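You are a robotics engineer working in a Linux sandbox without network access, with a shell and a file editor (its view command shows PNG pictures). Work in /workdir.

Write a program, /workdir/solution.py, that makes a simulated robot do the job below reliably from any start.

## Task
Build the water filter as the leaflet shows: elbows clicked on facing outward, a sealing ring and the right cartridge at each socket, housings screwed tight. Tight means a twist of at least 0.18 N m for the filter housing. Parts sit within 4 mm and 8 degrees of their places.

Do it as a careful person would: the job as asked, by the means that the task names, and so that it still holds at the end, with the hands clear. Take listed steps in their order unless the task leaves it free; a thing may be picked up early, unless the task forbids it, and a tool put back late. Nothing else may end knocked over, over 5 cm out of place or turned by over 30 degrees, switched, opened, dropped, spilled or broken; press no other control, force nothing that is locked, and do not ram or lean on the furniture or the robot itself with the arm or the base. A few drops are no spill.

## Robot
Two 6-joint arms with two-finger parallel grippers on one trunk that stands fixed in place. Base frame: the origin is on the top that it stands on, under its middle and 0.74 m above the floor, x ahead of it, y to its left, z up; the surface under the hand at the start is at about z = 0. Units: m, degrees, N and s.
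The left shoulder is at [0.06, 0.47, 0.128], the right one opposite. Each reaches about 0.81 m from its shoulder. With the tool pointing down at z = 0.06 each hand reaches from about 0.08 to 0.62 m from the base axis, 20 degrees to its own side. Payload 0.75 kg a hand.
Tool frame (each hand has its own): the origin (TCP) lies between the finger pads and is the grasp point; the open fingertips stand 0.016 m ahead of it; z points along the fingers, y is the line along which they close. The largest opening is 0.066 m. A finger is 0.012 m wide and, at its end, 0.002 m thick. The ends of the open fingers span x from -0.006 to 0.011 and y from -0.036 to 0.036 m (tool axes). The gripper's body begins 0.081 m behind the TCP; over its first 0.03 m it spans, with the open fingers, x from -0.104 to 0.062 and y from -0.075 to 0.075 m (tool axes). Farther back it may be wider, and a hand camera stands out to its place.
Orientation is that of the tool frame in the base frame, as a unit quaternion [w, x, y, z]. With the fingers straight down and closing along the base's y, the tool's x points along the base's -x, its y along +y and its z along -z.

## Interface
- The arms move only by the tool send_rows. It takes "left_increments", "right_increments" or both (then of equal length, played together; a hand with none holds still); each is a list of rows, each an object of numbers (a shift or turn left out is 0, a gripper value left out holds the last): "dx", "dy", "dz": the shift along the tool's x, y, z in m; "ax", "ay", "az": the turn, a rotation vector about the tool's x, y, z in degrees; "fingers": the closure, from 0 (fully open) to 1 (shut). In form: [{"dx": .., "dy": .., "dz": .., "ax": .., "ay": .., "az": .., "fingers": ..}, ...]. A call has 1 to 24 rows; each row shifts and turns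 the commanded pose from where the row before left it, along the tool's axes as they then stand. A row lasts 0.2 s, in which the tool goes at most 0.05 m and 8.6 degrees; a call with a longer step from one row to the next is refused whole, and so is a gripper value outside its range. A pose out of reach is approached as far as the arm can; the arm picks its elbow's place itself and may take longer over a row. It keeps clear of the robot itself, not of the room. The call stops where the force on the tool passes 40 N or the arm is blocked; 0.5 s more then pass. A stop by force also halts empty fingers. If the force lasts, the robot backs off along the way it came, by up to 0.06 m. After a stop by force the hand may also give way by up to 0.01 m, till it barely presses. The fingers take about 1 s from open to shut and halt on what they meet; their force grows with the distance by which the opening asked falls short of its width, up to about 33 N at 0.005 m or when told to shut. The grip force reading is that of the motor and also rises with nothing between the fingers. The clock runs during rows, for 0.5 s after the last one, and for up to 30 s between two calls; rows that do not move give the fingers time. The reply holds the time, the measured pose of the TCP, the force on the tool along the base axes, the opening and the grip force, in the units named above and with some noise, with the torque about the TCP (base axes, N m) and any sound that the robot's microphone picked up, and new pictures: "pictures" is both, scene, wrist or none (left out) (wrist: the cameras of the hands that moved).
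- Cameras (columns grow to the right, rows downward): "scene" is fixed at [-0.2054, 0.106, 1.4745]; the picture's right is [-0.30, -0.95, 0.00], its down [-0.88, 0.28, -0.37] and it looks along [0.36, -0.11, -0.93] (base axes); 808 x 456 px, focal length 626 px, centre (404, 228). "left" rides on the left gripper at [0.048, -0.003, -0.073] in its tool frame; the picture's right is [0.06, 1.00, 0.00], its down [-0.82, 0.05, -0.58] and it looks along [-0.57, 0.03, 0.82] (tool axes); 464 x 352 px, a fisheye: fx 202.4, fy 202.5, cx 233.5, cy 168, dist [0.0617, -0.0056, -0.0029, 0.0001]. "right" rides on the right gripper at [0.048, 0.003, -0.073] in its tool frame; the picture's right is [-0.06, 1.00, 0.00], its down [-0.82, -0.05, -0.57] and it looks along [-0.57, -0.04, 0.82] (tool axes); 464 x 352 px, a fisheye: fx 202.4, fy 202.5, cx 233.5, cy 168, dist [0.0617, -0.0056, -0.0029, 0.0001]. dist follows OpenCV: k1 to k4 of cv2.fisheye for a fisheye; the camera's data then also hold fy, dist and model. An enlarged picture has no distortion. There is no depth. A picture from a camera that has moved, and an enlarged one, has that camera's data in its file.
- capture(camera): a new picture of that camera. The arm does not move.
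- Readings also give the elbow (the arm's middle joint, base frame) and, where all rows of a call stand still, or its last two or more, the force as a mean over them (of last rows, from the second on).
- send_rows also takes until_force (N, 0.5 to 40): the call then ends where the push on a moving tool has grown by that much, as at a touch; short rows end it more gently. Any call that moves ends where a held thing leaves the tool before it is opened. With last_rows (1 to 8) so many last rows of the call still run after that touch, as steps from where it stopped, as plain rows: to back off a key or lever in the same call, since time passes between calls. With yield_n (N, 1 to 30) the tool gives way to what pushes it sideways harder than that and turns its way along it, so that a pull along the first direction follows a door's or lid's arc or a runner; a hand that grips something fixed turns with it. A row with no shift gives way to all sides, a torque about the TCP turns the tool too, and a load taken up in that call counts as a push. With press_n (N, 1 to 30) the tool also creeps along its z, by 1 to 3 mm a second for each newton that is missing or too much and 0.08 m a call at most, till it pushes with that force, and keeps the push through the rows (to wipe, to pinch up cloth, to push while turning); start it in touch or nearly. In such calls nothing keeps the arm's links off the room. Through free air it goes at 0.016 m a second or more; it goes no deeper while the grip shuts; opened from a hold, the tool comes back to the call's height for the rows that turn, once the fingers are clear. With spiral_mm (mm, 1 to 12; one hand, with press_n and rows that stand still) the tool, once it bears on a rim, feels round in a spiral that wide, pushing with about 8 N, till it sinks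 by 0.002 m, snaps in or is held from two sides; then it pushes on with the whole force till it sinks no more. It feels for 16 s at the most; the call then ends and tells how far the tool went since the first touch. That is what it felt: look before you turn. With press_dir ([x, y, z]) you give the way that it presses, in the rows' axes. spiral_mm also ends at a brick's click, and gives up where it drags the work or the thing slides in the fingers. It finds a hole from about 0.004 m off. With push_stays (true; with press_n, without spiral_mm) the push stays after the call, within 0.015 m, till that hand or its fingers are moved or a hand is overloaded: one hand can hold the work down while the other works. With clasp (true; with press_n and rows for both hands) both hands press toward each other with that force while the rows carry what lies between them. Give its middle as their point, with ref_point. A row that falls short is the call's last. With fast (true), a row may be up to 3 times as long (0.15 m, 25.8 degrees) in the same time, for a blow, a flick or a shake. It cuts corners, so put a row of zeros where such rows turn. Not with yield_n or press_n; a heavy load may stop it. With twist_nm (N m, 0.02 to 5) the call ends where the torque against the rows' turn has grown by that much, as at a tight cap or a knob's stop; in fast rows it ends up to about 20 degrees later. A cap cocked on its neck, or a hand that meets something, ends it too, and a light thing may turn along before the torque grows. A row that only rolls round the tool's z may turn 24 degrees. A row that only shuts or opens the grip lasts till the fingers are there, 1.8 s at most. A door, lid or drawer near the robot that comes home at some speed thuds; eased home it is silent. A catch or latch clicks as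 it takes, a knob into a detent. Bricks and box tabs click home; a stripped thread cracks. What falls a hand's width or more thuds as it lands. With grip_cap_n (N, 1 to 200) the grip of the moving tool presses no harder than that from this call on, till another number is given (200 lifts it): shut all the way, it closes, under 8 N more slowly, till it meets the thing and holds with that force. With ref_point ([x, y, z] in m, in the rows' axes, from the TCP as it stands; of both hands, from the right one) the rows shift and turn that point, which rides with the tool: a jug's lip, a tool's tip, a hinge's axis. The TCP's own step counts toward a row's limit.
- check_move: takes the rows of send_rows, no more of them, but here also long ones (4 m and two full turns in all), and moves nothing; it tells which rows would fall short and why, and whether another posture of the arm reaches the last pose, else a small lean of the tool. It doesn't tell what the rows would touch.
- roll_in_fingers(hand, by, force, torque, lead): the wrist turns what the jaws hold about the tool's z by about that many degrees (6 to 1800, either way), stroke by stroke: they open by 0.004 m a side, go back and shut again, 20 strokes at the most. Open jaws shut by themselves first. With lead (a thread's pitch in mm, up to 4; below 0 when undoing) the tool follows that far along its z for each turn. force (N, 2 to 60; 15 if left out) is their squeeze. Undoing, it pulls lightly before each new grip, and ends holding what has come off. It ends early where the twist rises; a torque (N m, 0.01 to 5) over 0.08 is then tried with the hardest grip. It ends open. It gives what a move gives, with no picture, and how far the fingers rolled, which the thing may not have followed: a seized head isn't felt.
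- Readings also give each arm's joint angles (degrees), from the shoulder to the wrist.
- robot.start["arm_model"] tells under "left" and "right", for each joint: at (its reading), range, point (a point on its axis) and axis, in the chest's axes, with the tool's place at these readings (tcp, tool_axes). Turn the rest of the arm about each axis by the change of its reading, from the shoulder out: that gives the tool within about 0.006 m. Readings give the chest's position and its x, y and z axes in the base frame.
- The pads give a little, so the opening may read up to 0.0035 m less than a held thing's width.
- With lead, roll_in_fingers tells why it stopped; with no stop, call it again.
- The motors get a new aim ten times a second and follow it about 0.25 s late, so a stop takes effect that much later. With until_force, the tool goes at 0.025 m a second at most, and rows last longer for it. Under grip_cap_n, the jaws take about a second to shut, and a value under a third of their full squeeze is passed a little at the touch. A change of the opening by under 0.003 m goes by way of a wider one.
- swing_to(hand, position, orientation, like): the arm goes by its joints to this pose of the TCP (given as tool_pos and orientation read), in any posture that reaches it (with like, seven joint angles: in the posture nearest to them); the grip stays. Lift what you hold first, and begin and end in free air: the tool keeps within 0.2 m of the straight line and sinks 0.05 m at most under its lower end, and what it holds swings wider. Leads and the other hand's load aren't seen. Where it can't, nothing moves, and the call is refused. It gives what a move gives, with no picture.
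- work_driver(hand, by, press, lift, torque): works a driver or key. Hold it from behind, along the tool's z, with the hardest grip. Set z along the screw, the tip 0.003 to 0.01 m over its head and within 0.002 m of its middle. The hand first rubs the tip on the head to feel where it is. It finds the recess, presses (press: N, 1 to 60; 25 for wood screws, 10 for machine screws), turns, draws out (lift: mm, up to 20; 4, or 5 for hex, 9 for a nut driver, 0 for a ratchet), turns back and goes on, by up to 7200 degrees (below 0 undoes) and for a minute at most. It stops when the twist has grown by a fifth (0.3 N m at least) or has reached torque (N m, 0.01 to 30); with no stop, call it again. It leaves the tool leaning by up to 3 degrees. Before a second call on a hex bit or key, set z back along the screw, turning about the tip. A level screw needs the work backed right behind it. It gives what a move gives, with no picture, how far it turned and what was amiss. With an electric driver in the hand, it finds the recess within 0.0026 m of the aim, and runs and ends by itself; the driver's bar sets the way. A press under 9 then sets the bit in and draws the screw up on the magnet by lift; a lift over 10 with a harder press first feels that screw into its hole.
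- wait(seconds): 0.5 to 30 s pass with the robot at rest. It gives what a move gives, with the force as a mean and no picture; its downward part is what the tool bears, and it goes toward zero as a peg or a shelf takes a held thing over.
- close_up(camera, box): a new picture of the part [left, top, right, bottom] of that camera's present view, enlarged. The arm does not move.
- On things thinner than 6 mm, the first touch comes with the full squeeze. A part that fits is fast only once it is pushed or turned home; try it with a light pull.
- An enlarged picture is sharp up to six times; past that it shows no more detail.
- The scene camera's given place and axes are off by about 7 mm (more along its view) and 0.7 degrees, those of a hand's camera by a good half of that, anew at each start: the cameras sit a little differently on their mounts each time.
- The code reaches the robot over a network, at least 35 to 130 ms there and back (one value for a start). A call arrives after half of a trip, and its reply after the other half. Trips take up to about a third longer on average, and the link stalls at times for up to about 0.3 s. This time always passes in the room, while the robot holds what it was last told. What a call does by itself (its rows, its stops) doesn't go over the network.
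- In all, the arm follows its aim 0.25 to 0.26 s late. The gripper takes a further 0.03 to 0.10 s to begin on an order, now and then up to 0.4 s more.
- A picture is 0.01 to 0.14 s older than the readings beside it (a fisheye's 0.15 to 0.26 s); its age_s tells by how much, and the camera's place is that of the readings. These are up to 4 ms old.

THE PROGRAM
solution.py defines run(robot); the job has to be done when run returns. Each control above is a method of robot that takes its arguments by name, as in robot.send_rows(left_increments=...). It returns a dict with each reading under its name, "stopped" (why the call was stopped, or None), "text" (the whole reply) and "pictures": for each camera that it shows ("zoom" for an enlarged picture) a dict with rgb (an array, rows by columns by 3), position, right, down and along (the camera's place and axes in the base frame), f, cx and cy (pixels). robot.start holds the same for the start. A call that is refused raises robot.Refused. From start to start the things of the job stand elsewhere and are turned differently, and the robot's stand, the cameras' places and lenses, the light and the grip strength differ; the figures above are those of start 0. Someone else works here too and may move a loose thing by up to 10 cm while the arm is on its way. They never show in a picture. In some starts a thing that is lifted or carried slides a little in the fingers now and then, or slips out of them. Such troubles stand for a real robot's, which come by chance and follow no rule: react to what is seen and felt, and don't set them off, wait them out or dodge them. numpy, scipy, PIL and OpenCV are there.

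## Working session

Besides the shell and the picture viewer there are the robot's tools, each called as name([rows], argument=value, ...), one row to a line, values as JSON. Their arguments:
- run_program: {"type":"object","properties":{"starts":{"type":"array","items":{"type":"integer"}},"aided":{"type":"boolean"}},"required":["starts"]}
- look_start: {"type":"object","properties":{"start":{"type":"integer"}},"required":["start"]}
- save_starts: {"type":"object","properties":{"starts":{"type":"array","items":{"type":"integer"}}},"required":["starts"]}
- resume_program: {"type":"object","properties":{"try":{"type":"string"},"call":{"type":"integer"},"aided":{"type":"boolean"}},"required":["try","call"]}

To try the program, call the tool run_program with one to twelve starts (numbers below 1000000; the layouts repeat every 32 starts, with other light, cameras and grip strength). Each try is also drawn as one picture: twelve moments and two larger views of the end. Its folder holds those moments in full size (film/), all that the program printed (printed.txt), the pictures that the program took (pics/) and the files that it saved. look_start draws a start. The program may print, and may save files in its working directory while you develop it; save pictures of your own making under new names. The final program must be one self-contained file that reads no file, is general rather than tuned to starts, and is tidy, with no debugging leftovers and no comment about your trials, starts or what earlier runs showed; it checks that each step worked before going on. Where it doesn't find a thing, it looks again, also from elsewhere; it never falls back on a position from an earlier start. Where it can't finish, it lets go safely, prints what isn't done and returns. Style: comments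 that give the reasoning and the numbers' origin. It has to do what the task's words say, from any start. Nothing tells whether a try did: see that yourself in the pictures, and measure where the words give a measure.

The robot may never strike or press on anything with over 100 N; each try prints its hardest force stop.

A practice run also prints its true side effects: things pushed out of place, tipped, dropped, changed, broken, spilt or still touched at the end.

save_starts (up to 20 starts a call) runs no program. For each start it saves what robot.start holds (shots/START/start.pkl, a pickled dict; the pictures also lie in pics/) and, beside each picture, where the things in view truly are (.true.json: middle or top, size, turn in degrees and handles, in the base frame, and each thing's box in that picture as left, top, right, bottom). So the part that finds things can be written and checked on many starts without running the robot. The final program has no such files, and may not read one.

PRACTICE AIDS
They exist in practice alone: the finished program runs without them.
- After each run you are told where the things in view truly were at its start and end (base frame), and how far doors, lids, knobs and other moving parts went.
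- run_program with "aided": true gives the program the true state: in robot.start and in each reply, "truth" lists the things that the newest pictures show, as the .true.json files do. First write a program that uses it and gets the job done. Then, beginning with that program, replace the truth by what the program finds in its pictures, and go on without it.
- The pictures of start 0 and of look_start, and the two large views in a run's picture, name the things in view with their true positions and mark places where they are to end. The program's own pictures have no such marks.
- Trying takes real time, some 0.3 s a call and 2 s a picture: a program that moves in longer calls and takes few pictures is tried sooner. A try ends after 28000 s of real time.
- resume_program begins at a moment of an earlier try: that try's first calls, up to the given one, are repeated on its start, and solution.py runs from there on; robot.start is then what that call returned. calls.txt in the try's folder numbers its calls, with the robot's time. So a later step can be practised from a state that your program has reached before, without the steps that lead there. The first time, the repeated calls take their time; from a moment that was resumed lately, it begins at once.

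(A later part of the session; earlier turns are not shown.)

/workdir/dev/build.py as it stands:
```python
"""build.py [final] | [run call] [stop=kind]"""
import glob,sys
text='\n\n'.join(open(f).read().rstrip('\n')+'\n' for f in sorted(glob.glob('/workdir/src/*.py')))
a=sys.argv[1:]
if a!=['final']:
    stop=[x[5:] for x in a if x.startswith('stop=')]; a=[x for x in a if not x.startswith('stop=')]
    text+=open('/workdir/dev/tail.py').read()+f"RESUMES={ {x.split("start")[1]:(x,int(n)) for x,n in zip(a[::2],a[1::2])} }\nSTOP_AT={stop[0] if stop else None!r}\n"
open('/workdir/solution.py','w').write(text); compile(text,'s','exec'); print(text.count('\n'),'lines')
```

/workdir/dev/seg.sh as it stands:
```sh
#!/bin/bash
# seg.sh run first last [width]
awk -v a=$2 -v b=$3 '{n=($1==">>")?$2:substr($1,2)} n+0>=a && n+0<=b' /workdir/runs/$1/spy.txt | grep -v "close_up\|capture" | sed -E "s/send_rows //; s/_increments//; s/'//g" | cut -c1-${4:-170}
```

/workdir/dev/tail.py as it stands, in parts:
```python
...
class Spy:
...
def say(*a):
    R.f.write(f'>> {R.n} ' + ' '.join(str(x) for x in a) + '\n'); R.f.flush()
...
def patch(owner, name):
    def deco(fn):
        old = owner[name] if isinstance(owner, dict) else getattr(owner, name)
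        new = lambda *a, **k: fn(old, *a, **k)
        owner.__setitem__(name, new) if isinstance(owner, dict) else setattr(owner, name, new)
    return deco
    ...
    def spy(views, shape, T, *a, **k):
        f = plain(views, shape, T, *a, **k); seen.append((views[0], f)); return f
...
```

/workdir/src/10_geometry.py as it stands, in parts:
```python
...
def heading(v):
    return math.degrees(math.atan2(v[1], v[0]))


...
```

```bash
cd /workdir/dev; ./seg.sh 030_start4 845 925 170 | sed 's/stops so far: ., the hardest at 51 N//'; grep ">>" /workdir/runs/030_start4/spy.txt | grep -E " base " | awk '$2>735 && $2<965' | cut -c4-150
```

```text
>> 845 see True sup 0.79 n115 [-0.1  0.4  0.3]mm [ 0.2  0.  -0. ]deg
#846 t=1450.0 {right: 6} [0.3149, -0.0273, 0.1592] F[3.9, 6.7, 1.0] M[-0.09, -0.01, -0.01] w=0.0662 
#847 t=1451.0 {right: 2} [0.3116, -0.0294, 0.1564] F[-2.2, -5.3, -1.4] M[0.08, -0.06, -0.01] w=0.0662 
#848 t=1452.0 {right: 2} [0.3143, -0.0277, 0.1575] F[-2.6, -5.3, -1.8] M[-0.04, 0.04, 0.0] w=0.0662 
#849 t=1453.2 {right: 3} [0.3142, -0.0279, 0.1584] F[3.7, 6.7, 1.5] M[-0.1, 0.07, -0.04] w=0.0662 
#850 t=1454.2 {right: 2} [0.3118, -0.0287, 0.158] F[-1.8, -2.7, -1.1] M[0.02, -0.07, -0.03] w=0.0662 
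#851 t=1455.9 {right: 2, grip_cap_n: 200} [0.3122, -0.0281, 0.1586] F[0.8, -0.5, 0.0] M[-0.28, -0.01, 0.02] w=0.0533 
#852 t=1461.5 {right: 24, twist_nm: 0.15} [0.3131, -0.0269, 0.1573] F[1.2, 1.1, 5.8] M[-0.05, -0.25, 0.01] w=0.0533 
#853 t=1466.9 {right: 24, twist_nm: 0.15} [0.3135, -0.0273, 0.1564] F[0.9, 1.6, 4.6] M[-0.48, -0.18, 0.07] w=0.0533 
#854 t=1470.3 {right: 14, twist_nm: 0.15} [0.3135, -0.0278, 0.1559] F[0.7, 2.6, 3.2] M[-0.26, -0.07, 0.04] w=0.0533 
>> 854 twist 0.05 z 155.6 F [0.7 2.6 3.2]
#855 t=1471.5 {right: 2, grip_cap_n: 200} [0.3127, -0.0279, 0.1555] F[-0.2, -1.7, 0.1] M[0.06, -0.09, -0.01] w=0.0659 
#856 t=1476.9 {right: 24} [0.3128, -0.0288, 0.1569] F[2.1, 4.1, 0.8] M[0.04, -0.03, 0.03] w=0.0659 
#857 t=1478.1 {right: 3} [0.3126, -0.0293, 0.1572] F[1.3, 1.2, -0.7] M[0.04, -0.08, -0.01] w=0.0659 
#858 t=1479.3 {right: 3} [0.3122, -0.0292, 0.1543] F[-3.0, -5.6, -2.3] M[0.05, 0.01, 0.01] w=0.0659 
#859 t=1480.3 {right: 2} [0.3121, -0.0266, 0.1576] F[1.8, 1.2, -1.1] M[-0.05, -0.03, -0.01] w=0.0659 
#860 t=1481.2 {right: 2} [0.3143, -0.0286, 0.1565] F[1.5, 3.9, -0.7] M[0.07, -0.05, 0.02] w=0.0659 
#861 t=1482.2 {right: 2} [0.3094, -0.0279, 0.1545] F[0.7, 1.8, 1.3] M[-0.02, 0.06, 0.0] w=0.0659 
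#862 t=1483.6 {right: 2, grip_cap_n: 200} [0.3101, -0.0269, 0.1542] F[1.0, 1.4, -1.2] M[-0.07, -0.04, 0.01] w=0.0527 
#863 t=1489.5 {right: 24, twist_nm: 0.15} [0.3125, -0.0269, 0.154] F[3.0, 5.5, -6.5] M[0.28, 0.39, 0.07] w=0.0527 
#864 t=1494.8 {right: 24, twist_nm: 0.15} [0.3169, -0.0333, 0.1521] F[1.1, -0.3, -6.1] M[0.18, 0.18, 0.05] w=0.0527 
#865 t=1498.2 {right: 14, twist_nm: 0.15} [0.317, -0.0344, 0.1517] F[-1.8, -3.6, -8.9] M[0.08, 0.06, 0.09] w=0.0527 
>> 865 twist 0.09 z 151.4 F [-1.8 -3.6 -8.9]
#866 t=1499.4 {right: 2, grip_cap_n: 200} [0.317, -0.0325, 0.1529] F[0.1, -0.5, -1.7] M[-0.01, -0.03, 0.01] w=0.0661 
#867 t=1504.9 {right: 24} [0.3095, -0.023, 0.1553] F[-1.1, -0.9, 0.7] M[-0.05, 0.02, -0.03] w=0.0661 
#868 t=1506.2 {right: 3} [0.3054, -0.0213, 0.155] F[-4.4, -3.9, 0.2] M[-0.03, 0.01, -0.08] w=0.0661 
#869 t=1507.8 {right: 5} [0.3177, -0.0311, 0.1558] F[3.7, 6.1, 1.6] M[-0.1, 0.09, -0.02] w=0.0661 
#870 t=1509.0 {right: 3} [0.3114, -0.0295, 0.1529] F[-2.7, -4.5, -1.6] M[0.06, -0.09, 0.01] w=0.0661 
#871 t=1509.9 {right: 2} [0.3128, -0.027, 0.1541] F[3.1, 5.8, 1.4] M[-0.07, 0.07, -0.01] w=0.0661 
#872 t=1511.5 {right: 2, grip_cap_n: 200} [0.3117, -0.0287, 0.1551] F[-0.6, -0.6, 0.2] M[0.18, -0.07, -0.04] w=0.0548 
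#873 t=1517.0 {right: 24, twist_nm: 0.15} [0.3148, -0.029, 0.1535] F[-0.2, -2.4, 11.0] M[-0.13, -0.08, 0.02] w=0.0544 
#874 t=1522.3 {right: 24, twist_nm: 0.15} [0.3186, -0.0325, 0.1524] F[-0.5, -5.4, 11.5] M[-0.37, -0.01, 0.04] w=0.0544 
#875 t=1525.7 {right: 14, twist_nm: 0.15} [0.3183, -0.0343, 0.1521] F[-3.8, -12.0, 3.2] M[-0.14, 0.01, 0.09] w=0.0544 
>> 875 twist 0.09 z 151.8 F [ -3.8 -12.    3.2]
#876 t=1526.9 {right: 2, grip_cap_n: 200} [0.3128, -0.0269, 0.1504] F[0.6, -1.3, 1.1] M[-0.09, 0.04, 0.01] w=0.066 
#877 t=1532.3 {right: 24} [0.3145, -0.0291, 0.1541] F[3.0, 4.9, 1.2] M[-0.05, 0.06, -0.03] w=0.066 
#878 t=1533.5 {right: 3} [0.3146, -0.0292, 0.1543] F[1.8, 3.3, 1.1] M[-0.03, 0.02, 0.01] w=0.066 
#879 t=1534.7 {right: 3} [0.3112, -0.0285, 0.1514] F[-1.7, -3.3, -0.8] M[-0.02, 0.01, 0.01] w=0.066 
#880 t=1535.7 {right: 2} [0.3138, -0.0272, 0.1514] F[-3.7, -4.2, -1.3] M[-0.05, 0.08, -0.01] w=0.066 
#881 t=1536.7 {right: 2} [0.3134, -0.0282, 0.1538] F[3.4, 6.7, 0.3] M[-0.05, 0.07, 0.0] w=0.066 
#882 t=1537.7 {right: 2} [0.3122, -0.0295, 0.1496] F[-1.8, -0.7, 0.8] M[0.03, 0.04, -0.02] w=0.066 
#883 t=1539.4 {right: 2, grip_cap_n: 200} [0.3117, -0.0307, 0.1496] F[-4.0, -6.5, 0.1] M[0.56, -0.2, -0.06] w=0.0541 
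#884 t=1541.0 {right: 24, twist_nm: 0.15} [0.3117, -0.031, 0.1494] F[-1.9, -3.4, 0.5] M[0.54, -0.18, -0.06] w=0.0541  | stopped in row
>> 884 twist -0.07 z 149.2 F [-1.9 -3.4  0.5]
#885 t=1542.2 {right: 3} [0.3117, -0.0309, 0.1494] F[-1.0, -3.4, -1.5] M[0.53, -0.2, 0.1] w=0.0541 
>> 885 twist 0.09 z 149.2 F [-1.  -3.4 -1.5]
#886 t=1543.5 {right: 3} [0.3117, -0.0309, 0.1494] F[-2.8, -4.6, -4.2] M[0.53, -0.19, 0.02] w=0.0541 
>> 886 twist 0.0 z 149.2 F [-2.8 -4.6 -4.2]
#887 t=1544.7 {right: 3} [0.3117, -0.0309, 0.1494] F[-2.8, -4.4, -3.4] M[0.58, -0.29, 0.04] w=0.0541 
>> 887 twist 0.02 z 149.2 F [-2.8 -4.4 -3.4]
#888 t=1545.9 {right: 3} [0.3117, -0.0309, 0.1494] F[1.0, 0.7, 0.1] M[0.01, 0.05, 0.05] w=0.0541 
>> 888 twist 0.05 z 149.1 F [1.  0.7 0.1]
#889 t=1551.3 {right: 24, twist_nm: 0.15} [0.3159, -0.0296, 0.1484] F[-2.0, -6.6, 7.9] M[-0.09, 0.21, 0.03] w=0.054 
#890 t=1556.7 {right: 24, twist_nm: 0.15} [0.3185, -0.0328, 0.1475] F[-3.5, -12.1, 8.1] M[0.29, -0.01, 0.1] w=0.054 
#891 t=1559.4 {right: 11, twist_nm: 0.15} [0.3183, -0.0334, 0.1472] F[-1.6, -8.5, 14.0] M[-0.26, 0.22, 0.06] w=0.054 
>> 891 twist 0.07 z 146.9 F [-1.6 -8.5 14. ]
#892 t=1560.6 {right: 2, grip_cap_n: 200} [0.314, -0.0275, 0.143] F[0.4, 1.8, 2.6] M[-0.08, 0.03, -0.01] w=0.0659 
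#893 t=1566.0 {right: 24} [0.3122, -0.0288, 0.1502] F[0.6, 0.0, -1.6] M[0.07, -0.07, -0.02] w=0.0659 
#894 t=1567.2 {right: 3} [0.3122, -0.0288, 0.1505] F[1.0, 3.6, -0.8] M[-0.07, 0.06, 0.0] w=0.0659 
#895 t=1568.2 {right: 2} [0.3122, -0.0288, 0.1507] F[1.6, 4.0, 1.1] M[-0.03, 0.03, 0.01] w=0.0659 
#896 t=1569.9 {right: 2, grip_cap_n: 200} [0.3129, -0.0297, 0.1517] F[-2.8, -3.1, -1.0] M[0.4, -0.12, -0.02] w=0.0544 
#897 t=1575.3 {right: 24, twist_nm: 0.15} [0.3152, -0.0297, 0.1501] F[-2.3, -7.4, 8.1] M[-0.05, -0.35, 0.03] w=0.0544 
#898 t=1580.0 {right: 24, twist_nm: 0.15} [0.3187, -0.0309, 0.1492] F[-0.3, 0.3, 2.4] M[0.28, 0.02, -0.11] w=0.0534  | stopped in row 
>> 898 twist -0.12 z 148.8 F [-0.3  0.3  2.4]
#899 t=1581.2 {right: 3} [0.3187, -0.031, 0.1492] F[0.7, 1.3, 1.4] M[-0.01, 0.13, 0.06] w=0.0534 
>> 899 twist 0.06 z 148.8 F [0.7 1.3 1.4]
#900 t=1582.4 {right: 3} [0.3187, -0.031, 0.1492] F[0.8, 0.7, 1.1] M[0.18, 0.15, 0.27] w=0.0534 
>> 900 twist 0.26 z 148.8 F [0.8 0.7 1.1]
#901 t=1583.6 {right: 3} [0.3187, -0.031, 0.1492] F[0.2, -0.6, -0.4] M[0.37, 0.21, 0.36] w=0.0534 
>> 901 twist 0.35 z 148.8 F [ 0.2 -0.6 -0.4]
#902 t=1584.8 {right: 3} [0.3187, -0.0311, 0.1492] F[2.6, 2.2, 2.6] M[0.27, 0.25, 0.49] w=0.0534 
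>> 902 twist 0.48 z 148.8 F [2.6 2.2 2.6]
#903 t=1586.0 {right: 2, grip_cap_n: 200} [0.3189, -0.0313, 0.1491] F[1.4, 2.7, 1.1] M[-0.07, 0.07, 0.0] w=0.0659 
#904 t=1587.6 {right: 5} [0.318, -0.0325, 0.1681] F[-1.6, -3.1, -2.2] M[0.07, -0.08, -0.02] w=0.0659 
#905 t=1589.4 {right: 6} [0.318, -0.0327, 0.2105] F[-4.3, -5.6, -3.4] M[0.08, -0.05, -0.01] w=0.0659 
>> 906 base sup 0.99 n162 [ 0.4 -5.5 -0.1]mm [-0.   0.  -3.1]deg local [-0.1 -0.2 -0.1]mm [-0.  0. -0.]deg
>> 907 see True sup 0.82 n112 [-0.4 -0.1 -0.8]mm [-0.3  0.3  0. ]deg
>> 907 SEATED filter housing True
>> 907 STEP filter housing t=1589.4 real=1653 cpu=262
#908 t=1593.1 {right: 10} [0.4867, -0.1445, 0.1586] F[3.9, 4.9, 1.1] M[-0.06, 0.07, -0.01] w=0.0659 
#910 t=1596.4 {right: 13} [0.5178, -0.2492, 0.1455] F[1.0, 0.6, 1.9] M[-0.07, 0.01, -0.01] w=0.0659 
#912 t=1602.0 {right: 24} [0.4618, -0.139, 0.2548] F[-4.1, -3.0, -2.0] M[0.04, -0.01, 0.04] w=0.0659 
#913 t=1604.0 {right: 7} [0.4819, -0.1026, 0.1565] F[-0.1, -0.3, 1.5] M[-0.08, 0.05, 0.0] w=0.0659 
>> 914 orientation 0.83 3
>> 914 inspect filter housing [ 0.3 -0.   0.1]mm [-0.1  0.   0.3]deg tilt 91 mid [ 502.1 -130.1   28.5]
>> 914 PLAN filter housing [ 502.1 -130.1   28.5] tilt 91 cost 10.8 right lean 30 grip 90 [ 9.5  3.  27. ] stage [  17.5 -186.4   27.7] 90 6s
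#915 t=1614.5 {right: 10} [0.4184, -0.1581, 0.1791] F[2.9, 3.2, 0.3] M[-0.02, 0.08, -0.04] w=0.0659 
>> 916 around fil 0.82/0.8 [-2.8  2.5 -0. ]
>> 916 PLAN filter housing [ 499.3 -127.6   28.4] tilt 91 cost 7.3 right lean 15 grip 90 [ 9.5 -3.  27. ] stage [  17.5 -186.4   27.7] 90 6s
#917 t=1622.3 {right: 2, grip_cap_n: 200} [0.4177, -0.1586, 0.1796] F[1.7, 2.6, -0.9] M[-0.06, 0.04, -0.02] w=0.0659 
#918 t=1624.1 {right: 6} [0.4797, -0.1549, 0.089] F[-4.2, -1.8, -0.8] M[0.04, -0.09, 0.01] w=0.0659 
>> 919 see True sup 0.68 n114 [ 0.5 -1.1 -3.2]mm [-0.3  0.  -0.4]deg
#920 t=1626.5 {right: 7} [0.4886, -0.1561, 0.0621] F[0.2, 0.2, 1.4] M[-0.05, 0.07, -0.06] w=0.0659 
#921 t=1627.5 {right: 2} [0.488, -0.1576, 0.0594] F[0.5, 0.0, 1.8] M[0.08, -0.02, 0.02] w=0.0659 
>> 922 see False sup 0.61 n86 [0. 0. 0.]mm [0. 0. 0.]deg
>> 922 TROUBLE the filter housing is not where it was
>> 922 RECOVER
#923 t=1629.4 {left: 2, grip_cap_n: 200} [0.2508, 0.4154, 0.2918] F[0.7, -0.7, 0.5] M[0.05, 0.04, 0.0] w=0.0658 
#924 t=1630.3 {left: 2, grip_cap_n: 200} [0.2508, 0.4154, 0.2918] F[0.2, 0.3, -0.3] M[0.06, 0.02, 0.06] w=0.0658 
#925 t=1631.3 {right: 2, grip_cap_n: 200} [0.4874, -0.1582, 0.0582] F[0.3, -0.1, 1.6] M[0.01, -0.05, -0.01] w=0.0659 
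738 base sup 1.00 n81 [ 0.5  0.4 -0.2]mm [ 0.  -0.1  0. ]deg local [ 0.3  0.3 -0.2]mm [ 0.  -0.1  0. ]deg
798 base sup 0.97 n167 [ 0.4 -2.3  0.2]mm [-0.3  0.  -0.6]deg local [ 0.  -1.5  0.2]mm [-0.3  0.  -0.1]deg
812 base sup 0.99 n72 [-0.3 -1.3  0.1]mm [-0.1  0.  -0. ]deg local [-0.3 -0.9  0.1]mm [-0.1  0.   0. ]deg
816 base sup 0.99 n159 [-0.1 -0.3  0.1]mm [-0.   0.  -0.3]deg local [-0.2 -0.2  0.1]mm [-0.   0.  -0.1]deg
825 base sup 0.99 n134 [-0.2 -0.1 -0.3]mm [ 0.   0.  -0.2]deg local [-0.2 -0.  -0.3]mm [ 0.  0. -0.]deg
836 base sup 0.99 n144 [ 0.2 -0.3 -0.1]mm [-0. -0. -0.]deg local [ 0.1 -0.2 -0.1]mm [-0. -0. -0.]deg
906 base sup 0.99 n162 [ 0.4 -5.5 -0.1]mm [-0.   0.  -3.1]deg local [-0.1 -0.2 -0.1]mm [-0.  0. -0.]deg
962 SURVEY 11s missing [] leaflet True [True, True] base [307.7 -56.6] -22.3
```

```bash
cd /workdir/dev; cp tail.py tail_plain.py; cat >> tail.py <<'EOF'
@patch(Arm, 'send')
def _(old, s, rows, **k):
    r = old(s, rows, **k)
    sh = np.array([[x.get(a, 0) for a in ('dx','dy','dz','ax','ay','az')] for x in rows]) * [1000,1000,1000,1,1,1]
    big = [(i, np.round(v, 1).tolist()) for i, v in enumerate(sh) if np.abs(v[:3]).max() > 0.3]
    say('  q', s.read_joints, 'hd', s.heading.astype(int), big[:5], 'roll', round(sh[:, 5].sum(), 1)); return r
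@patch(Job, 'screw')
def _(old, s, h):
    old(s, h); s.finish = lambda: None; raise KeyboardInterrupt
EOF
python3 build.py 030_start4 837
```

```text
2727 lines
```

resume_program(try="030_start4", call=837)

```text
start 4: the program ran to its end; ended at 1570 s after 59 calls; force stops 5, the hardest at 51 N; side effects: none; picture: runs/031_start4/film.png
truly, at the start (base frame, m): filter base middle [0.307, -0.048, 0.027], turned -18.0 degrees; sealing ring middle [0.302, 0.304, 0.023], turned 87.0 degrees; sediment cartridge middle [0.44, 0.215, 0.065], turned -155.0 degrees; sealing ring middle [0.298, 0.222, 0.023], turned 87.0 degrees; carbon cartridge middle [0.369, 0.145, 0.065], turned -147.0 degrees; sealing ring middle [0.294, 0.14, 0.023], turned 87.0 degrees; membrane cartridge middle [0.369, 0.311, 0.065], turned -112.0 degrees; filter housing middle [0.5, -0.127, 0.027], turned 178.0 degrees; filter housing middle [0.37, -0.318, 0.075], turned 120.0 degrees; filter housing middle [0.44, -0.456, 0.075], turned 18.0 degrees; blue elbow middle [0.199, -0.259, 0.009], turned -67.0 degrees; green elbow middle [0.178, -0.344, 0.016], turned -147.0 degrees; ribbed board middle [0.368, 0.218, 0.014], turned -93.0 degrees; peg board middle [0.359, -0.334, 0.012], turned -90.0 degrees; leaflet middle [0.618, -0.033, 0.133], turned -91.0 degrees
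truly, at the end (base frame, m): filter base middle [0.306, -0.051, 0.027], turned -18.0 degrees; sealing ring middle [0.394, -0.059, 0.033], turned -37.0 degrees; sediment cartridge middle [0.231, -0.005, 0.083], turned -133.0 degrees; sealing ring middle [0.312, -0.033, 0.033], turned 70.0 degrees; carbon cartridge middle [0.313, -0.032, 0.083], turned -180.0 degrees; sealing ring middle [0.231, -0.006, 0.033], turned -137.0 degrees; membrane cartridge middle [0.395, -0.059, 0.083], turned -115.0 degrees; filter housing middle [0.5, -0.127, 0.027], turned 178.0 degrees; filter housing middle [0.394, -0.059, 0.097], turned 81.0 degrees; filter housing middle [0.312, -0.032, 0.097], turned -10.0 degrees; blue elbow middle [0.182, -0.059, 0.046], turned -17.0 degrees; green elbow middle [0.401, -0.13, 0.046], turned -19.0 degrees; ribbed board middle [0.368, 0.218, 0.014], turned -93.0 degrees; leaflet middle [0.618, -0.033, 0.133], turned -91.0 degrees; peg board middle [0.359, -0.334, 0.012], turned -90.0 degrees; folded t-shirt middle [0.326, 0.7, 0.03], turned -89.0 degrees
```

```bash
cd /workdir/dev; ./seg.sh 031_start4 845 900 260 | sed 's/stops so far: ., the hardest at 51 N//' | cut -c1-230
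```

```text
#845 t=1448.9 {right: 3} [0.3124, -0.0279, 0.1562] F[3.2, 4.8, 0.0] M[-0.03, 0.03, -0.01] w=0.0662 
>> 845   q [ 60.9  31.3  58.3  -1.6  89.7 -92.6] hd [ 1 -1  1 -1 -1 -1] [(0, [1.2, 0.8, -14.9, 1.7, 0.5, -0.0]), (1, [-2.8, -0.2, -0.7, 0.2, 0.2, -0.4])] roll -0.4
#846 t=1450.3 {right: 2, grip_cap_n: 200} [0.3125, -0.0275, 0.1564] F[2.3, 2.1, 0.0] M[0.06, -0.02, 0.0] w=0.0534 
>> 846   q [ 61.   31.2  58.4  -1.7  89.5 -92.5] hd [ 1 -1  1 -1 -1 -1] [] roll 0
#847 t=1456.1 {right: 24, twist_nm: 0.15} [0.3119, -0.0286, 0.1561] F[1.4, 4.1, -1.5] M[0.02, -0.62, 0.07] w=0.0534 
>> 847   q [ 60.8  30.7  59.4  -1.3  88.8 -24. ] hd [-1 -1  1  1 -1  1] [(2, [-0.9, 0.2, 0.0, 0.0, -0.3, 3.0]), (3, [3.0, -0.0, 0.1, 0.0, -0.0, 3.3])] roll 69.7
#848 t=1461.4 {right: 24, twist_nm: 0.15} [0.3119, -0.0293, 0.1552] F[2.5, 5.3, -0.9] M[-0.45, -0.04, 0.03] w=0.0534 
>> 848   q [60.8 30.7 59.4 -1.3 89.  48.4] hd [-1 -1  1  1 -1  1] [] roll 72.2
#849 t=1465.0 {right: 15, twist_nm: 0.15} [0.3119, -0.0295, 0.1548] F[2.0, 5.6, -0.3] M[-0.53, 0.08, 0.08] w=0.0534 
>> 849   q [60.8 30.7 59.5 -1.4 88.9 87.8] hd [-1 -1  1  1 -1  1] [] roll 39.1
>> 849 twist 0.1 z 154.5 F [ 2.   5.6 -0.3]
#850 t=1466.2 {right: 2, grip_cap_n: 200} [0.3124, -0.0296, 0.155] F[2.1, 4.3, 0.9] M[-0.07, 0.02, 0.03] w=0.0661 
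>> 850   q [60.7 30.7 59.5 -1.4 88.9 87.9] hd [-1 -1  1  1 -1  1] [] roll 0
#851 t=1471.6 {right: 24} [0.3128, -0.0273, 0.1561] F[-1.2, -2.6, 0.1] M[-0.07, -0.03, 0.01] w=0.0661 
>> 851   q [ 60.9  31.5  57.9  -1.6  90.  -84.5] hd [ 1  1 -1 -1  1 -1] [(0, [2.5, 2.4, 10.9, 1.5, -0.3, -2.9])] roll -173.2
#852 t=1472.8 {right: 3} [0.3131, -0.0272, 0.1561] F[-2.0, -3.8, -1.7] M[0.09, -0.05, -0.01] w=0.0661 
>> 852   q [ 60.9  31.5  57.8  -1.6  89.9 -91.8] hd [ 1  1 -1 -1  1 -1] [] roll -7.5
#853 t=1474.0 {right: 3} [0.3119, -0.027, 0.1568] F[2.7, 6.6, 1.3] M[-0.09, 0.02, -0.02] w=0.0661 
>> 853   q [ 60.9  30.7  59.1  -1.4  88.7 -92.2] hd [ 1 -1  1  1 -1 -1] [(0, [0.3, 1.8, -11.0, 1.6, -0.0, -0.2]), (1, [-1.0, 0.5, 0.4, 0.2, -0.3, -0.2])] roll -0.3
#854 t=1475.0 {right: 2} [0.3141, -0.0295, 0.1541] F[-3.3, -4.2, -2.5] M[0.11, -0.03, -0.01] w=0.0661 
>> 854   q [ 60.7  31.   59.1  -1.7  89.1 -92.5] hd [-1  1 -1 -1  1 -1] [(0, [4.7, 0.1, 12.8, -2.0, 0.3, 0.4])] roll 0.4
#855 t=1476.0 {right: 2} [0.3119, -0.0285, 0.1543] F[-2.9, -3.6, -0.1] M[0.04, -0.02, 0.01] w=0.0661 
>> 855   q [ 60.9  31.1  59.   -1.6  89.2 -92.2] hd [ 1  1 -1 -1  1  1] [(0, [-4.7, -0.7, -1.4, 0.2, -0.1, 0.1])] roll 0.1
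#856 t=1477.3 {right: 2, grip_cap_n: 200} [0.3116, -0.0287, 0.1543] F[-2.2, -3.5, 2.1] M[-0.06, 0.13, 0.07] w=0.0532 
>> 856   q [ 60.9  31.1  59.   -1.5  89.3 -91.9] hd [ 1  1 -1 -1  1  1] [] roll 0
#857 t=1482.8 {right: 24, twist_nm: 0.15} [0.3118, -0.0285, 0.1534] F[-3.1, -5.4, 0.8] M[-0.09, -0.06, 0.03] w=0.0531 
>> 857   q [ 60.9  31.   59.3  -1.5  88.9 -22.5] hd [ 1  1  1 -1 -1  1] [(1, [0.2, -1.7, 0.0, 0.5, -0.0, 2.0]), (2, [0.2, -0.3, 0.0, 0.1, -0.0, 3.0]), (3, [0.2, 1.7, 2.9, -0.5, 0.0, 3.0])] roll 70.1
#858 t=1488.2 {right: 24, twist_nm: 0.15} [0.3122, -0.0287, 0.1524] F[-0.9, -3.7, 0.5] M[-0.52, -0.21, 0.03] w=0.053 
>> 858   q [60.9 31.1 59.3 -1.6 88.9 51. ] hd [ 1  1  1 -1 -1  1] [] roll 73.2
#859 t=1491.6 {right: 14, twist_nm: 0.15} [0.3121, -0.029, 0.1519] F[-0.4, -0.6, 5.7] M[-0.79, 0.41, 0.01] w=0.053 
>> 859   q [60.9 31.  59.5 -1.6 88.8 87.3] hd [ 1  1  1 -1 -1  1] [] roll 36.6
>> 859 twist 0.04 z 151.6 F [-0.4 -0.6  5.7]
#860 t=1492.8 {right: 2, grip_cap_n: 200} [0.3123, -0.0287, 0.1523] F[-2.0, -4.6, -1.7] M[0.05, 0.02, 0.01] w=0.0661 
>> 860   q [60.9 31.1 59.4 -1.6 88.8 87.7] hd [ 1  1  1 -1 -1  1] [] roll 0
#861 t=1498.2 {right: 24} [0.3144, -0.0273, 0.1582] F[2.8, 5.7, 0.5] M[-0.05, 0.06, 0.0] w=0.0661 
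>> 861   q [ 60.6  30.4  59.3  -1.2  88.2 -84.4] hd [-1 -1  1  1 -1 -1] [(0, [-2.4, -0.2, -15.2, -1.9, 0.4, -1.9])] roll -172.3
#862 t=1499.4 {right: 3} [0.3137, -0.0277, 0.1584] F[-0.7, 0.9, -1.2] M[0.03, -0.09, 0.03] w=0.0661 
>> 862   q [ 60.6  30.4  59.4  -1.   88.3 -92.1] hd [-1 -1  1  1 -1 -1] [] roll -7.5
#863 t=1500.8 {right: 4} [0.3118, -0.0292, 0.1515] F[-1.2, -1.3, 0.7] M[0.07, 0.01, -0.01] w=0.0661 
>> 863   q [ 60.9  31.   59.7  -1.7  88.7 -92.3] hd [ 1  1  1 -1  1 -1] [(0, [0.5, 1.6, 15.4, -2.3, 0.3, -0.1]), (1, [-3.3, 0.4, 2.4, -0.5, 0.2, -0.5]), (2, [-0.2, 0.2, 1.2, -0.2, 0.1, -0.1])] roll -0.8
#864 t=1501.8 {right: 2} [0.3123, -0.0275, 0.1529] F[-3.5, -6.6, -2.5] M[0.01, -0.06, -0.01] w=0.0661 
>> 864   q [ 60.9  31.5  58.6  -1.7  89.3 -92.1] hd [-1  1 -1  1  1  1] [(0, [2.4, -3.2, -4.7, 0.8, -0.5, 0.8])] roll 0.8
#865 t=1503.2 {right: 2, grip_cap_n: 200} [0.312, -0.0282, 0.153] F[-2.6, -1.9, 6.4] M[-0.14, -0.01, -0.04] w=0.0531 
>> 865   q [ 60.8  31.5  58.6  -1.3  89.6 -92. ] hd [-1  1 -1  1  1  1] [] roll 0
#866 t=1508.6 {right: 24, twist_nm: 0.15} [0.3118, -0.0286, 0.1524] F[-1.4, 0.1, 0.2] M[-0.36, -0.01, 0.02] w=0.0531 
>> 866   q [ 60.9  30.9  59.7  -1.5  88.5 -22.4] hd [-1 -1  1 -1 -1  1] [(0, [-0.0, 0.5, 3.0, -0.1, 0.0, 1.0]), (1, [0.4, 0.7, -14.1, 1.7, 0.0, 2.1]), (2, [1.1, -0.1, 0.2, 0.2, 0.3, 3.0])] roll 70.1
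#867 t=1514.0 {right: 24, twist_nm: 0.15} [0.3115, -0.0287, 0.1516] F[-3.0, -2.4, -9.1] M[-0.43, -0.28, 0.04] w=0.0531 
>> 867   q [61.  30.8 60.  -1.8 88.3 50.8] hd [-1 -1  1 -1 -1  1] [] roll 73.1
#868 t=1517.3 {right: 14, twist_nm: 0.15} [0.3115, -0.0287, 0.1513] F[0.0, 2.9, -4.9] M[-0.76, 0.28, 0.03] w=0.0531 
>> 868   q [61.  30.8 60.  -1.8 88.3 87.6] hd [-1 -1  1 -1 -1  1] [] roll 36.6
>> 868 twist 0.06 z 151.0 F [ 0.   2.9 -4.9]
#869 t=1518.5 {right: 2, grip_cap_n: 200} [0.3146, -0.0289, 0.1518] F[0.7, -0.2, -1.3] M[0.03, -0.06, -0.01] w=0.0662 
>> 869   q [60.7 30.8 59.9 -1.7 88.  87.8] hd [-1 -1  1 -1 -1  1] [] roll 0
#870 t=1524.0 {right: 24} [0.3117, -0.0242, 0.1507] F[1.1, 2.3, 1.0] M[-0.06, -0.02, -0.01] w=0.0662 
>> 870   q [ 61.   31.6  58.8  -1.3  88.4 -84.5] hd [ 1  1 -1  1  1 -1] [(0, [6.2, 0.7, 11.6, 1.8, 0.7, -2.7])] roll -173.1
#871 t=1525.2 {right: 3} [0.3112, -0.0245, 0.1506] F[1.5, 2.1, -0.2] M[-0.05, 0.06, -0.02] w=0.0662 
>> 871   q [ 61.   31.6  58.8  -1.2  88.5 -92.3] hd [ 1  1 -1  1  1 -1] [] roll -7.5
#872 t=1526.4 {right: 3} [0.3148, -0.029, 0.1538] F[2.9, 6.6, 1.4] M[-0.08, 0.07, 0.01] w=0.0662 
>> 872   q [ 60.7  30.9  59.4  -1.8  88.6 -92. ] hd [-1 -1  1 -1 -1  1] [(0, [5.4, 2.6, -11.7, 1.4, 0.5, 0.5]), (1, [1.5, 1.3, -0.4, -0.0, 0.2, 0.4])] roll 0.9
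#873 t=1527.4 {right: 2} [0.3116, -0.0282, 0.1484] F[1.1, 0.8, -0.2] M[0.02, 0.03, 0.0] w=0.0662 
>> 873   q [ 60.8  30.9  60.4  -1.3  87.7 -92. ] hd [ 1  1  1  1 -1 -1] [(0, [-6.7, -0.0, 16.5, -1.8, -0.6, -1.0])] roll -1.0
#874 t=1528.4 {right: 2} [0.3117, -0.029, 0.1524] F[-2.5, -4.8, -2.0] M[0.07, -0.04, -0.03] w=0.0662 
>> 874   q [ 60.9  31.   59.6  -1.7  88.8 -92.3] hd [ 1  1 -1 -1  1 -1] [(0, [2.0, -1.1, -5.9, 0.2, 0.5, -0.0])] roll -0.0
#875 t=1529.4 {right: 2} [0.3137, -0.0271, 0.1518] F[1.0, 1.0, 1.4] M[-0.11, 0.03, 0.02] w=0.0662 
>> 875   q [ 60.7  31.   59.5  -1.3  88.1 -92.3] hd [-1  1  1  1 -1  1] [(0, [2.1, -0.5, 4.1, 0.1, -0.5, 0.8])] roll 0.8
#876 t=1530.7 {right: 2, grip_cap_n: 200} [0.3128, -0.0285, 0.1517] F[-3.4, -7.1, 1.2] M[0.24, -0.32, 0.02] w=0.0533 
>> 876   q [ 60.7  31.1  59.5  -1.3  88.5 -92.1] hd [-1  1  1  1 -1  1] [] roll 0
#877 t=1536.2 {right: 24, twist_nm: 0.15} [0.3119, -0.0292, 0.1505] F[-3.8, -6.2, 2.0] M[0.0, -0.56, 0.04] w=0.0533 
>> 877   q [ 61.   30.8  60.2  -1.8  88.2 -22.3] hd [ 1  1  1 -1 -1  1] [(2, [0.9, -0.1, 0.4, 0.1, 0.3, 3.0]), (3, [-3.0, 0.1, 0.4, 0.1, 0.0, 2.7])] roll 69.8
#878 t=1541.6 {right: 24, twist_nm: 0.15} [0.3111, -0.0287, 0.1498] F[-2.2, -2.8, 7.1] M[-0.78, 0.14, 0.05] w=0.0533 
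>> 878   q [61.1 30.8 60.2 -1.8 88.1 50.8] hd [ 1  1  1 -1 -1  1] [] roll 73.2
#879 t=1545.0 {right: 14, twist_nm: 0.15} [0.3113, -0.0282, 0.1491] F[-4.4, -8.6, -0.2] M[0.32, -0.37, 0.02] w=0.0533 
>> 879   q [61.1 30.9 60.2 -1.7 88.  87.8] hd [ 1  1  1 -1 -1  1] [] roll 36.6
>> 879 twist 0.01 z 148.8 F [-4.4 -8.6 -0.2]
#880 t=1546.2 {right: 2, grip_cap_n: 200} [0.3116, -0.0271, 0.1492] F[-0.1, 0.7, 0.0] M[-0.06, 0.11, -0.01] w=0.066 
>> 880   q [61.1 30.9 60.2 -1.7 87.6 87.8] hd [ 1  1  1 -1 -1  1] [] roll 0
#881 t=1551.6 {right: 24} [0.3152, -0.0285, 0.1509] F[-0.9, -0.7, 0.5] M[-0.08, 0.06, 0.03] w=0.066 
>> 881   q [ 60.5  31.3  59.3  -1.3  88.6 -84.5] hd [-1  1 -1  1  1 -1] [(0, [-3.5, 0.1, -3.0, 0.2, 0.6, -1.6])] roll -172.1
#882 t=1552.9 {right: 3} [0.3151, -0.0277, 0.1507] F[-1.1, -1.5, 0.1] M[0.07, 0.01, 0.01] w=0.066 
>> 882   q [ 60.4  31.3  59.3  -1.1  88.3 -92.1] hd [-1  1 -1  1  1 -1] [] roll -7.5
#883 t=1554.0 {right: 3} [0.3128, -0.0273, 0.1514] F[3.9, 6.9, 0.9] M[-0.05, 0.04, -0.03] w=0.066 
>> 883   q [ 60.9  31.1  59.5  -1.6  88.3 -92.2] hd [ 1 -1  1 -1 -1 -1] [(0, [-2.7, 1.8, -10.8, 1.4, 0.5, -0.5]), (1, [-1.0, 0.8, 0.6, -0.1, 0.2, -0.2])] roll -0.7
#884 t=1555.1 {right: 2} [0.3112, -0.0277, 0.1488] F[2.7, 4.5, -0.1] M[-0.01, 0.0, -0.04] w=0.066 
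>> 884   q [ 60.9  30.9  60.3  -1.4  87.8 -91.8] hd [ 1 -1  1  1 -1  1] [(0, [-0.8, 0.8, 2.0, -0.2, -0.4, 0.4])] roll 0.4
#885 t=1556.1 {right: 2} [0.3135, -0.0299, 0.148] F[-3.0, -4.3, -2.3] M[0.05, -0.02, -0.02] w=0.066 
>> 885   q [ 60.7  31.   60.3  -1.5  88.  -92.6] hd [-1  1 -1 -1  1 -1] [(0, [5.1, -0.9, 10.9, -1.6, 0.3, -0.2])] roll -0.2
#886 t=1557.1 {right: 2} [0.3131, -0.0276, 0.1495] F[-0.8, -1.3, -0.4] M[-0.06, 0.0, 0.01] w=0.066 
>> 886   q [ 61.   31.4  59.3  -1.8  88.6 -91.8] hd [ 1  1 -1 -1  1  1] [(0, [-4.4, -1.4, -1.5, 0.3, 0.0, 0.2])] roll 0.2
#887 t=1558.5 {right: 2, grip_cap_n: 200} [0.3122, -0.0283, 0.1492] F[-4.3, -7.7, 0.9] M[0.26, -0.04, 0.0] w=0.0534 
>> 887   q [ 61.   31.4  59.3  -1.8  88.8 -91.8] hd [ 1  1 -1 -1  1  1] [] roll 0
#888 t=1561.3 {right: 24, twist_nm: 0.15} [0.312, -0.0286, 0.1487] F[0.5, 0.6, 2.3] M[-0.08, 0.17, -0.16] w=0.0534  | stopped in row 11 (right hand): the torque grew by the amount asked; the commanded pose is now the measure
>> 888   q [ 60.8  30.5  60.9  -1.4  87.2 -67.1] hd [-1 -1  1  1 -1  1] [(0, [-0.1, 0.5, 3.0, -0.1, -0.0, 1.0]), (1, [0.5, 0.6, -14.1, 1.7, -0.0, 2.1]), (2, [-0.9, -0.1, 0.3, 0.1, -0.3, 3.0]), (3, [2.9, -0.3, 0.4, 0.2, -0.1, 3.4])
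>> 888 twist -0.16 z 148.4 F [0.5 0.6 2.3]
#889 t=1562.6 {right: 3} [0.312, -0.0286, 0.1487] F[1.6, 1.0, 1.9] M[-0.18, 0.31, 0.06] w=0.0534 
>> 889   q [ 60.8  30.5  60.9  -1.4  87.2 -67.1] hd [-1 -1  1  1 -1  1] [] roll 1.5
>> 889 twist 0.06 z 148.4 F [1.6 1.  1.9]
#890 t=1563.8 {right: 3} [0.312, -0.0286, 0.1487] F[1.2, 1.4, 1.8] M[-0.19, 0.43, 0.28] w=0.0534 
>> 890   q [ 60.8  30.5  60.9  -1.4  87.2 -67. ] hd [-1 -1  1  1 -1  1] [] roll 1.5
>> 890 twist 0.28 z 148.4 F [1.2 1.4 1.8]
#891 t=1565.0 {right: 3} [0.312, -0.0286, 0.1487] F[1.5, 1.4, 1.3] M[-0.24, 0.55, 0.39] w=0.0534 
>> 891   q [ 60.8  30.5  61.   -1.4  87.2 -66.2] hd [-1 -1  1  1 -1  1] [] roll 1.5
>> 891 twist 0.39 z 148.4 F [1.5 1.4 1.3]
#892 t=1566.1 {right: 2, grip_cap_n: 200} [0.3124, -0.0287, 0.1488] F[-0.7, -1.0, -0.2] M[0.04, 0.01, -0.02] w=0.066 
>> 892   q [ 60.8  30.5  60.9  -1.6  87.2 -63.7] hd [-1 -1  1  1 -1  1] [] roll 0
#893 t=1567.7 {right: 5} [0.3121, -0.0295, 0.169] F[-0.4, -1.3, -2.0] M[0.01, -0.05, 0.01] w=0.066 
>> 893   q [ 60.8  30.5  57.1  -1.5  91.2 -63.8] hd [-1 -1 -1  1  1  1] [(0, [-0.1, -0.6, -6.3, 0.1, -0.1, 0.0]), (1, [0.1, -0.1, -6.7, 0.0, 0.0, 0.0]), (2, [0.1, -0.1, -6.7, -0.0, 0.0, 0.0]), (3, [0.1, -0.0, -3.3, -0.0, -0.0, 0.0
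#894 t=1569.5 {right: 6} [0.3123, -0.0286, 0.1953] F[-4.0, -5.4, -2.2] M[0.12, -0.03, 0.02] w=0.066 
>> 894   q [ 60.8  32.4  48.7  -1.4  98.6 -63.6] hd [-1  1 -1 -1  1  1] [(0, [0.0, -0.1, -3.9, 0.0, 0.0, 0.0]), (1, [-0.7, -0.9, 6.5, -1.4, 0.7, -0.0]), (2, [0.1, -0.3, -11.6, 0.0, 0.0, 0.1]), (3, [0.9, -0.6, -7.7, 0.2, 0.3, 0.1])
>> 895 base sup 0.97 n132 [-0.7 -1.6  0. ]mm [-0.2  0.1  0.5]deg local [-0.4 -1.   0. ]mm [-0.2  0.1  0.1]deg
>> 896 see True sup 0.80 n114 [-0.7 -0.2 -0.7]mm [ 0.   0.3 -0. ]deg
>> 896 SEATED filter housing True
>> 896 END t=1569.5 real=166 cpu=3
```

```bash
cd /workdir/dev; cat > fz.py <<'EOF'
import re,glob,numpy as np
for f in sorted(glob.glob('/workdir/runs/02[3-9]_*/spy.txt')+glob.glob('/workdir/runs/030_*/spy.txt')):
    v=[]; prev={}
    for l in open(f):
        m=re.match(r"#\d+ t=\S+ send_rows \{'(\w+)_increments': \d+\} \[(.*?)\] F\[(.*?)\].*w=(\S+)",l)
        if m:
            p=np.array(eval(m[2])); F=eval(m[3])
            if p[2]>0.2 and m[1] in prev and p[2]<prev[m[1]][2]-0.003: v.append(F[2])
            prev[m[1]]=p
    if v: print(f.split('/')[3],len(v),np.round(np.percentile(v,[0,50,90,99,100]),1))
EOF
python3 fz.py; ./seg.sh 030_start4 160 168 150;  ./seg.sh 030_start4 256 266 150
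```

```text
023_start21 2 [-2.8 -0.4  1.4  1.9  1.9]
025_start21 34 [-3.4 -1.   2.1  2.7  2.9]
026_start21 1 [-0.3 -0.3 -0.3 -0.3 -0.3]
027_start15 1 [1.3 1.3 1.3 1.3 1.3]
028_start15 39 [-2.9  1.   2.1  2.5  2.5]
028_start21 52 [-3.2  0.2  2.1  2.9  3.4]
029_start0 54 [-3.8  0.8  2.3  2.7  2.8]
029_start7 36 [-3.6  0.7  2.   2.6  2.6]
030_start11 40 [-3.5  0.9  2.   2.7  3. ]
030_start4 62 [-4.5  0.4  2.7  3.   3. ]
#160 t=327.6 {right: 4} [0.114, -0.1894, 0.0372] F[0.6, 0.0, 1.9] M[-0.05, 0.05, 0.01] w=0.0324 stops so far: 2, the hardest at 51 N
>> 161 held True sup 0.98 n122 tool-in-part [ 0.  0. -0.] [ 0.  -0.1  0. ] w 0.0324 
#162 t=329.5 {right: 6} [0.1124, -0.1895, 0.022] F[1.0, -0.8, 6.6] M[-0.18, 0.07, -0.01] w=0.0324 stops so far: 2, the hardest at 51 N
#163 t=330.5 {right: 2} [0.1124, -0.192, 0.022] F[1.0, 2.6, -0.8] M[0.05, 0.04, 0.0] w=0.0324 stops so far: 2, the hardest at 51 N
#164 t=332.4 {right: 6, press_n: 2} [0.1124, -0.1917, 0.0219] F[0.7, 2.4, 6.9] M[-0.1, 0.11, 0.02] w=0.0324 stops so far: 2, the hardest at 51 N
#165 t=333.6 {right: 2, grip_cap_n: 200} [0.112, -0.1918, 0.0218] F[-0.3, 1.9, 0.2] M[-0.05, -0.02, 0.02] w=0.0445 stops so far: 2, the hardest at 51 
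#166 t=335.2 {right: 5} [0.1124, -0.1932, 0.038] F[-0.2, 0.9, -2.1] M[0.08, -0.04, 0.02] w=0.0445 stops so far: 2, the hardest at 51 N
#167 t=337.2 {right: 7} [0.1129, -0.192, 0.0771] F[0.3, -0.2, -2.6] M[0.09, -0.01, 0.01] w=0.0445 stops so far: 2, the hardest at 51 N
>> 168 see True sup 0.91 n148 [ 1.8 -2.5  4.2]mm [0.4 3.6 1. ]deg
>> 168 PLAN blue elbow [ 111.5 -189.2   12.7] tilt 92 cost 7.5 left lean 52 grip 40 [ 7.3 -9.  28.2]  3s
#256 t=536.6 {right: 23} [0.0821, -0.1624, 0.0698] F[1.5, 1.4, -0.7] M[-0.01, 0.06, 0.08] w=0.0321 stops so far: 3, the hardest at 51 N
>> 257 held True sup 1.00 n126 tool-in-part [ 0.5 -0.2  0.3] [-0.6 -1.4 -0.3] w 0.0321 
#258 t=538.2 {right: 4} [0.082, -0.1666, 0.0396] F[0.5, 0.3, 0.6] M[0.01, 0.03, 0.08] w=0.0321 stops so far: 3, the hardest at 51 N
>> 259 held True sup 0.99 n125 tool-in-part [-0.1  0.1 -0.1] [0.6 0.7 0.7] w 0.0321 
#260 t=539.9 {right: 5} [0.0815, -0.1663, 0.0318] F[-0.1, -1.1, 7.6] M[-0.06, 0.08, 0.08] w=0.0321 stops so far: 3, the hardest at 51 N
#261 t=541.1 {right: 3} [0.0811, -0.166, 0.0317] F[0.2, 0.4, 15.4] M[0.08, 0.2, -0.08] w=0.0321 stops so far: 3, the hardest at 51 N
#262 t=542.1 {right: 2} [0.0807, -0.1659, 0.0318] F[-1.7, -2.5, 19.0] M[0.03, 0.24, 0.0] w=0.0321 stops so far: 3, the hardest at 51 N
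#263 t=543.1 {right: 2} [0.0809, -0.1663, 0.0317] F[-2.0, 1.0, 20.7] M[0.05, 0.14, -0.06] w=0.0321 stops so far: 3, the hardest at 51 N
#264 t=544.9 {right: 6, press_n: 2} [0.0832, -0.1711, 0.0318] F[0.2, 2.4, 4.5] M[0.14, 0.01, -0.07] w=0.0321 stops so far: 3, the hardest at 51 N
#265 t=546.0 {right: 2, grip_cap_n: 200} [0.0835, -0.1728, 0.0308] F[0.4, 1.0, -0.7] M[-0.01, 0.07, -0.02] w=0.044 stops so far: 3, the hardest at 51 
#266 t=547.6 {right: 5} [0.0948, -0.1829, 0.0451] F[-0.7, 2.2, -2.2] M[0.02, -0.06, -0.06] w=0.044 stops so far: 3, the hardest at 51 N
```

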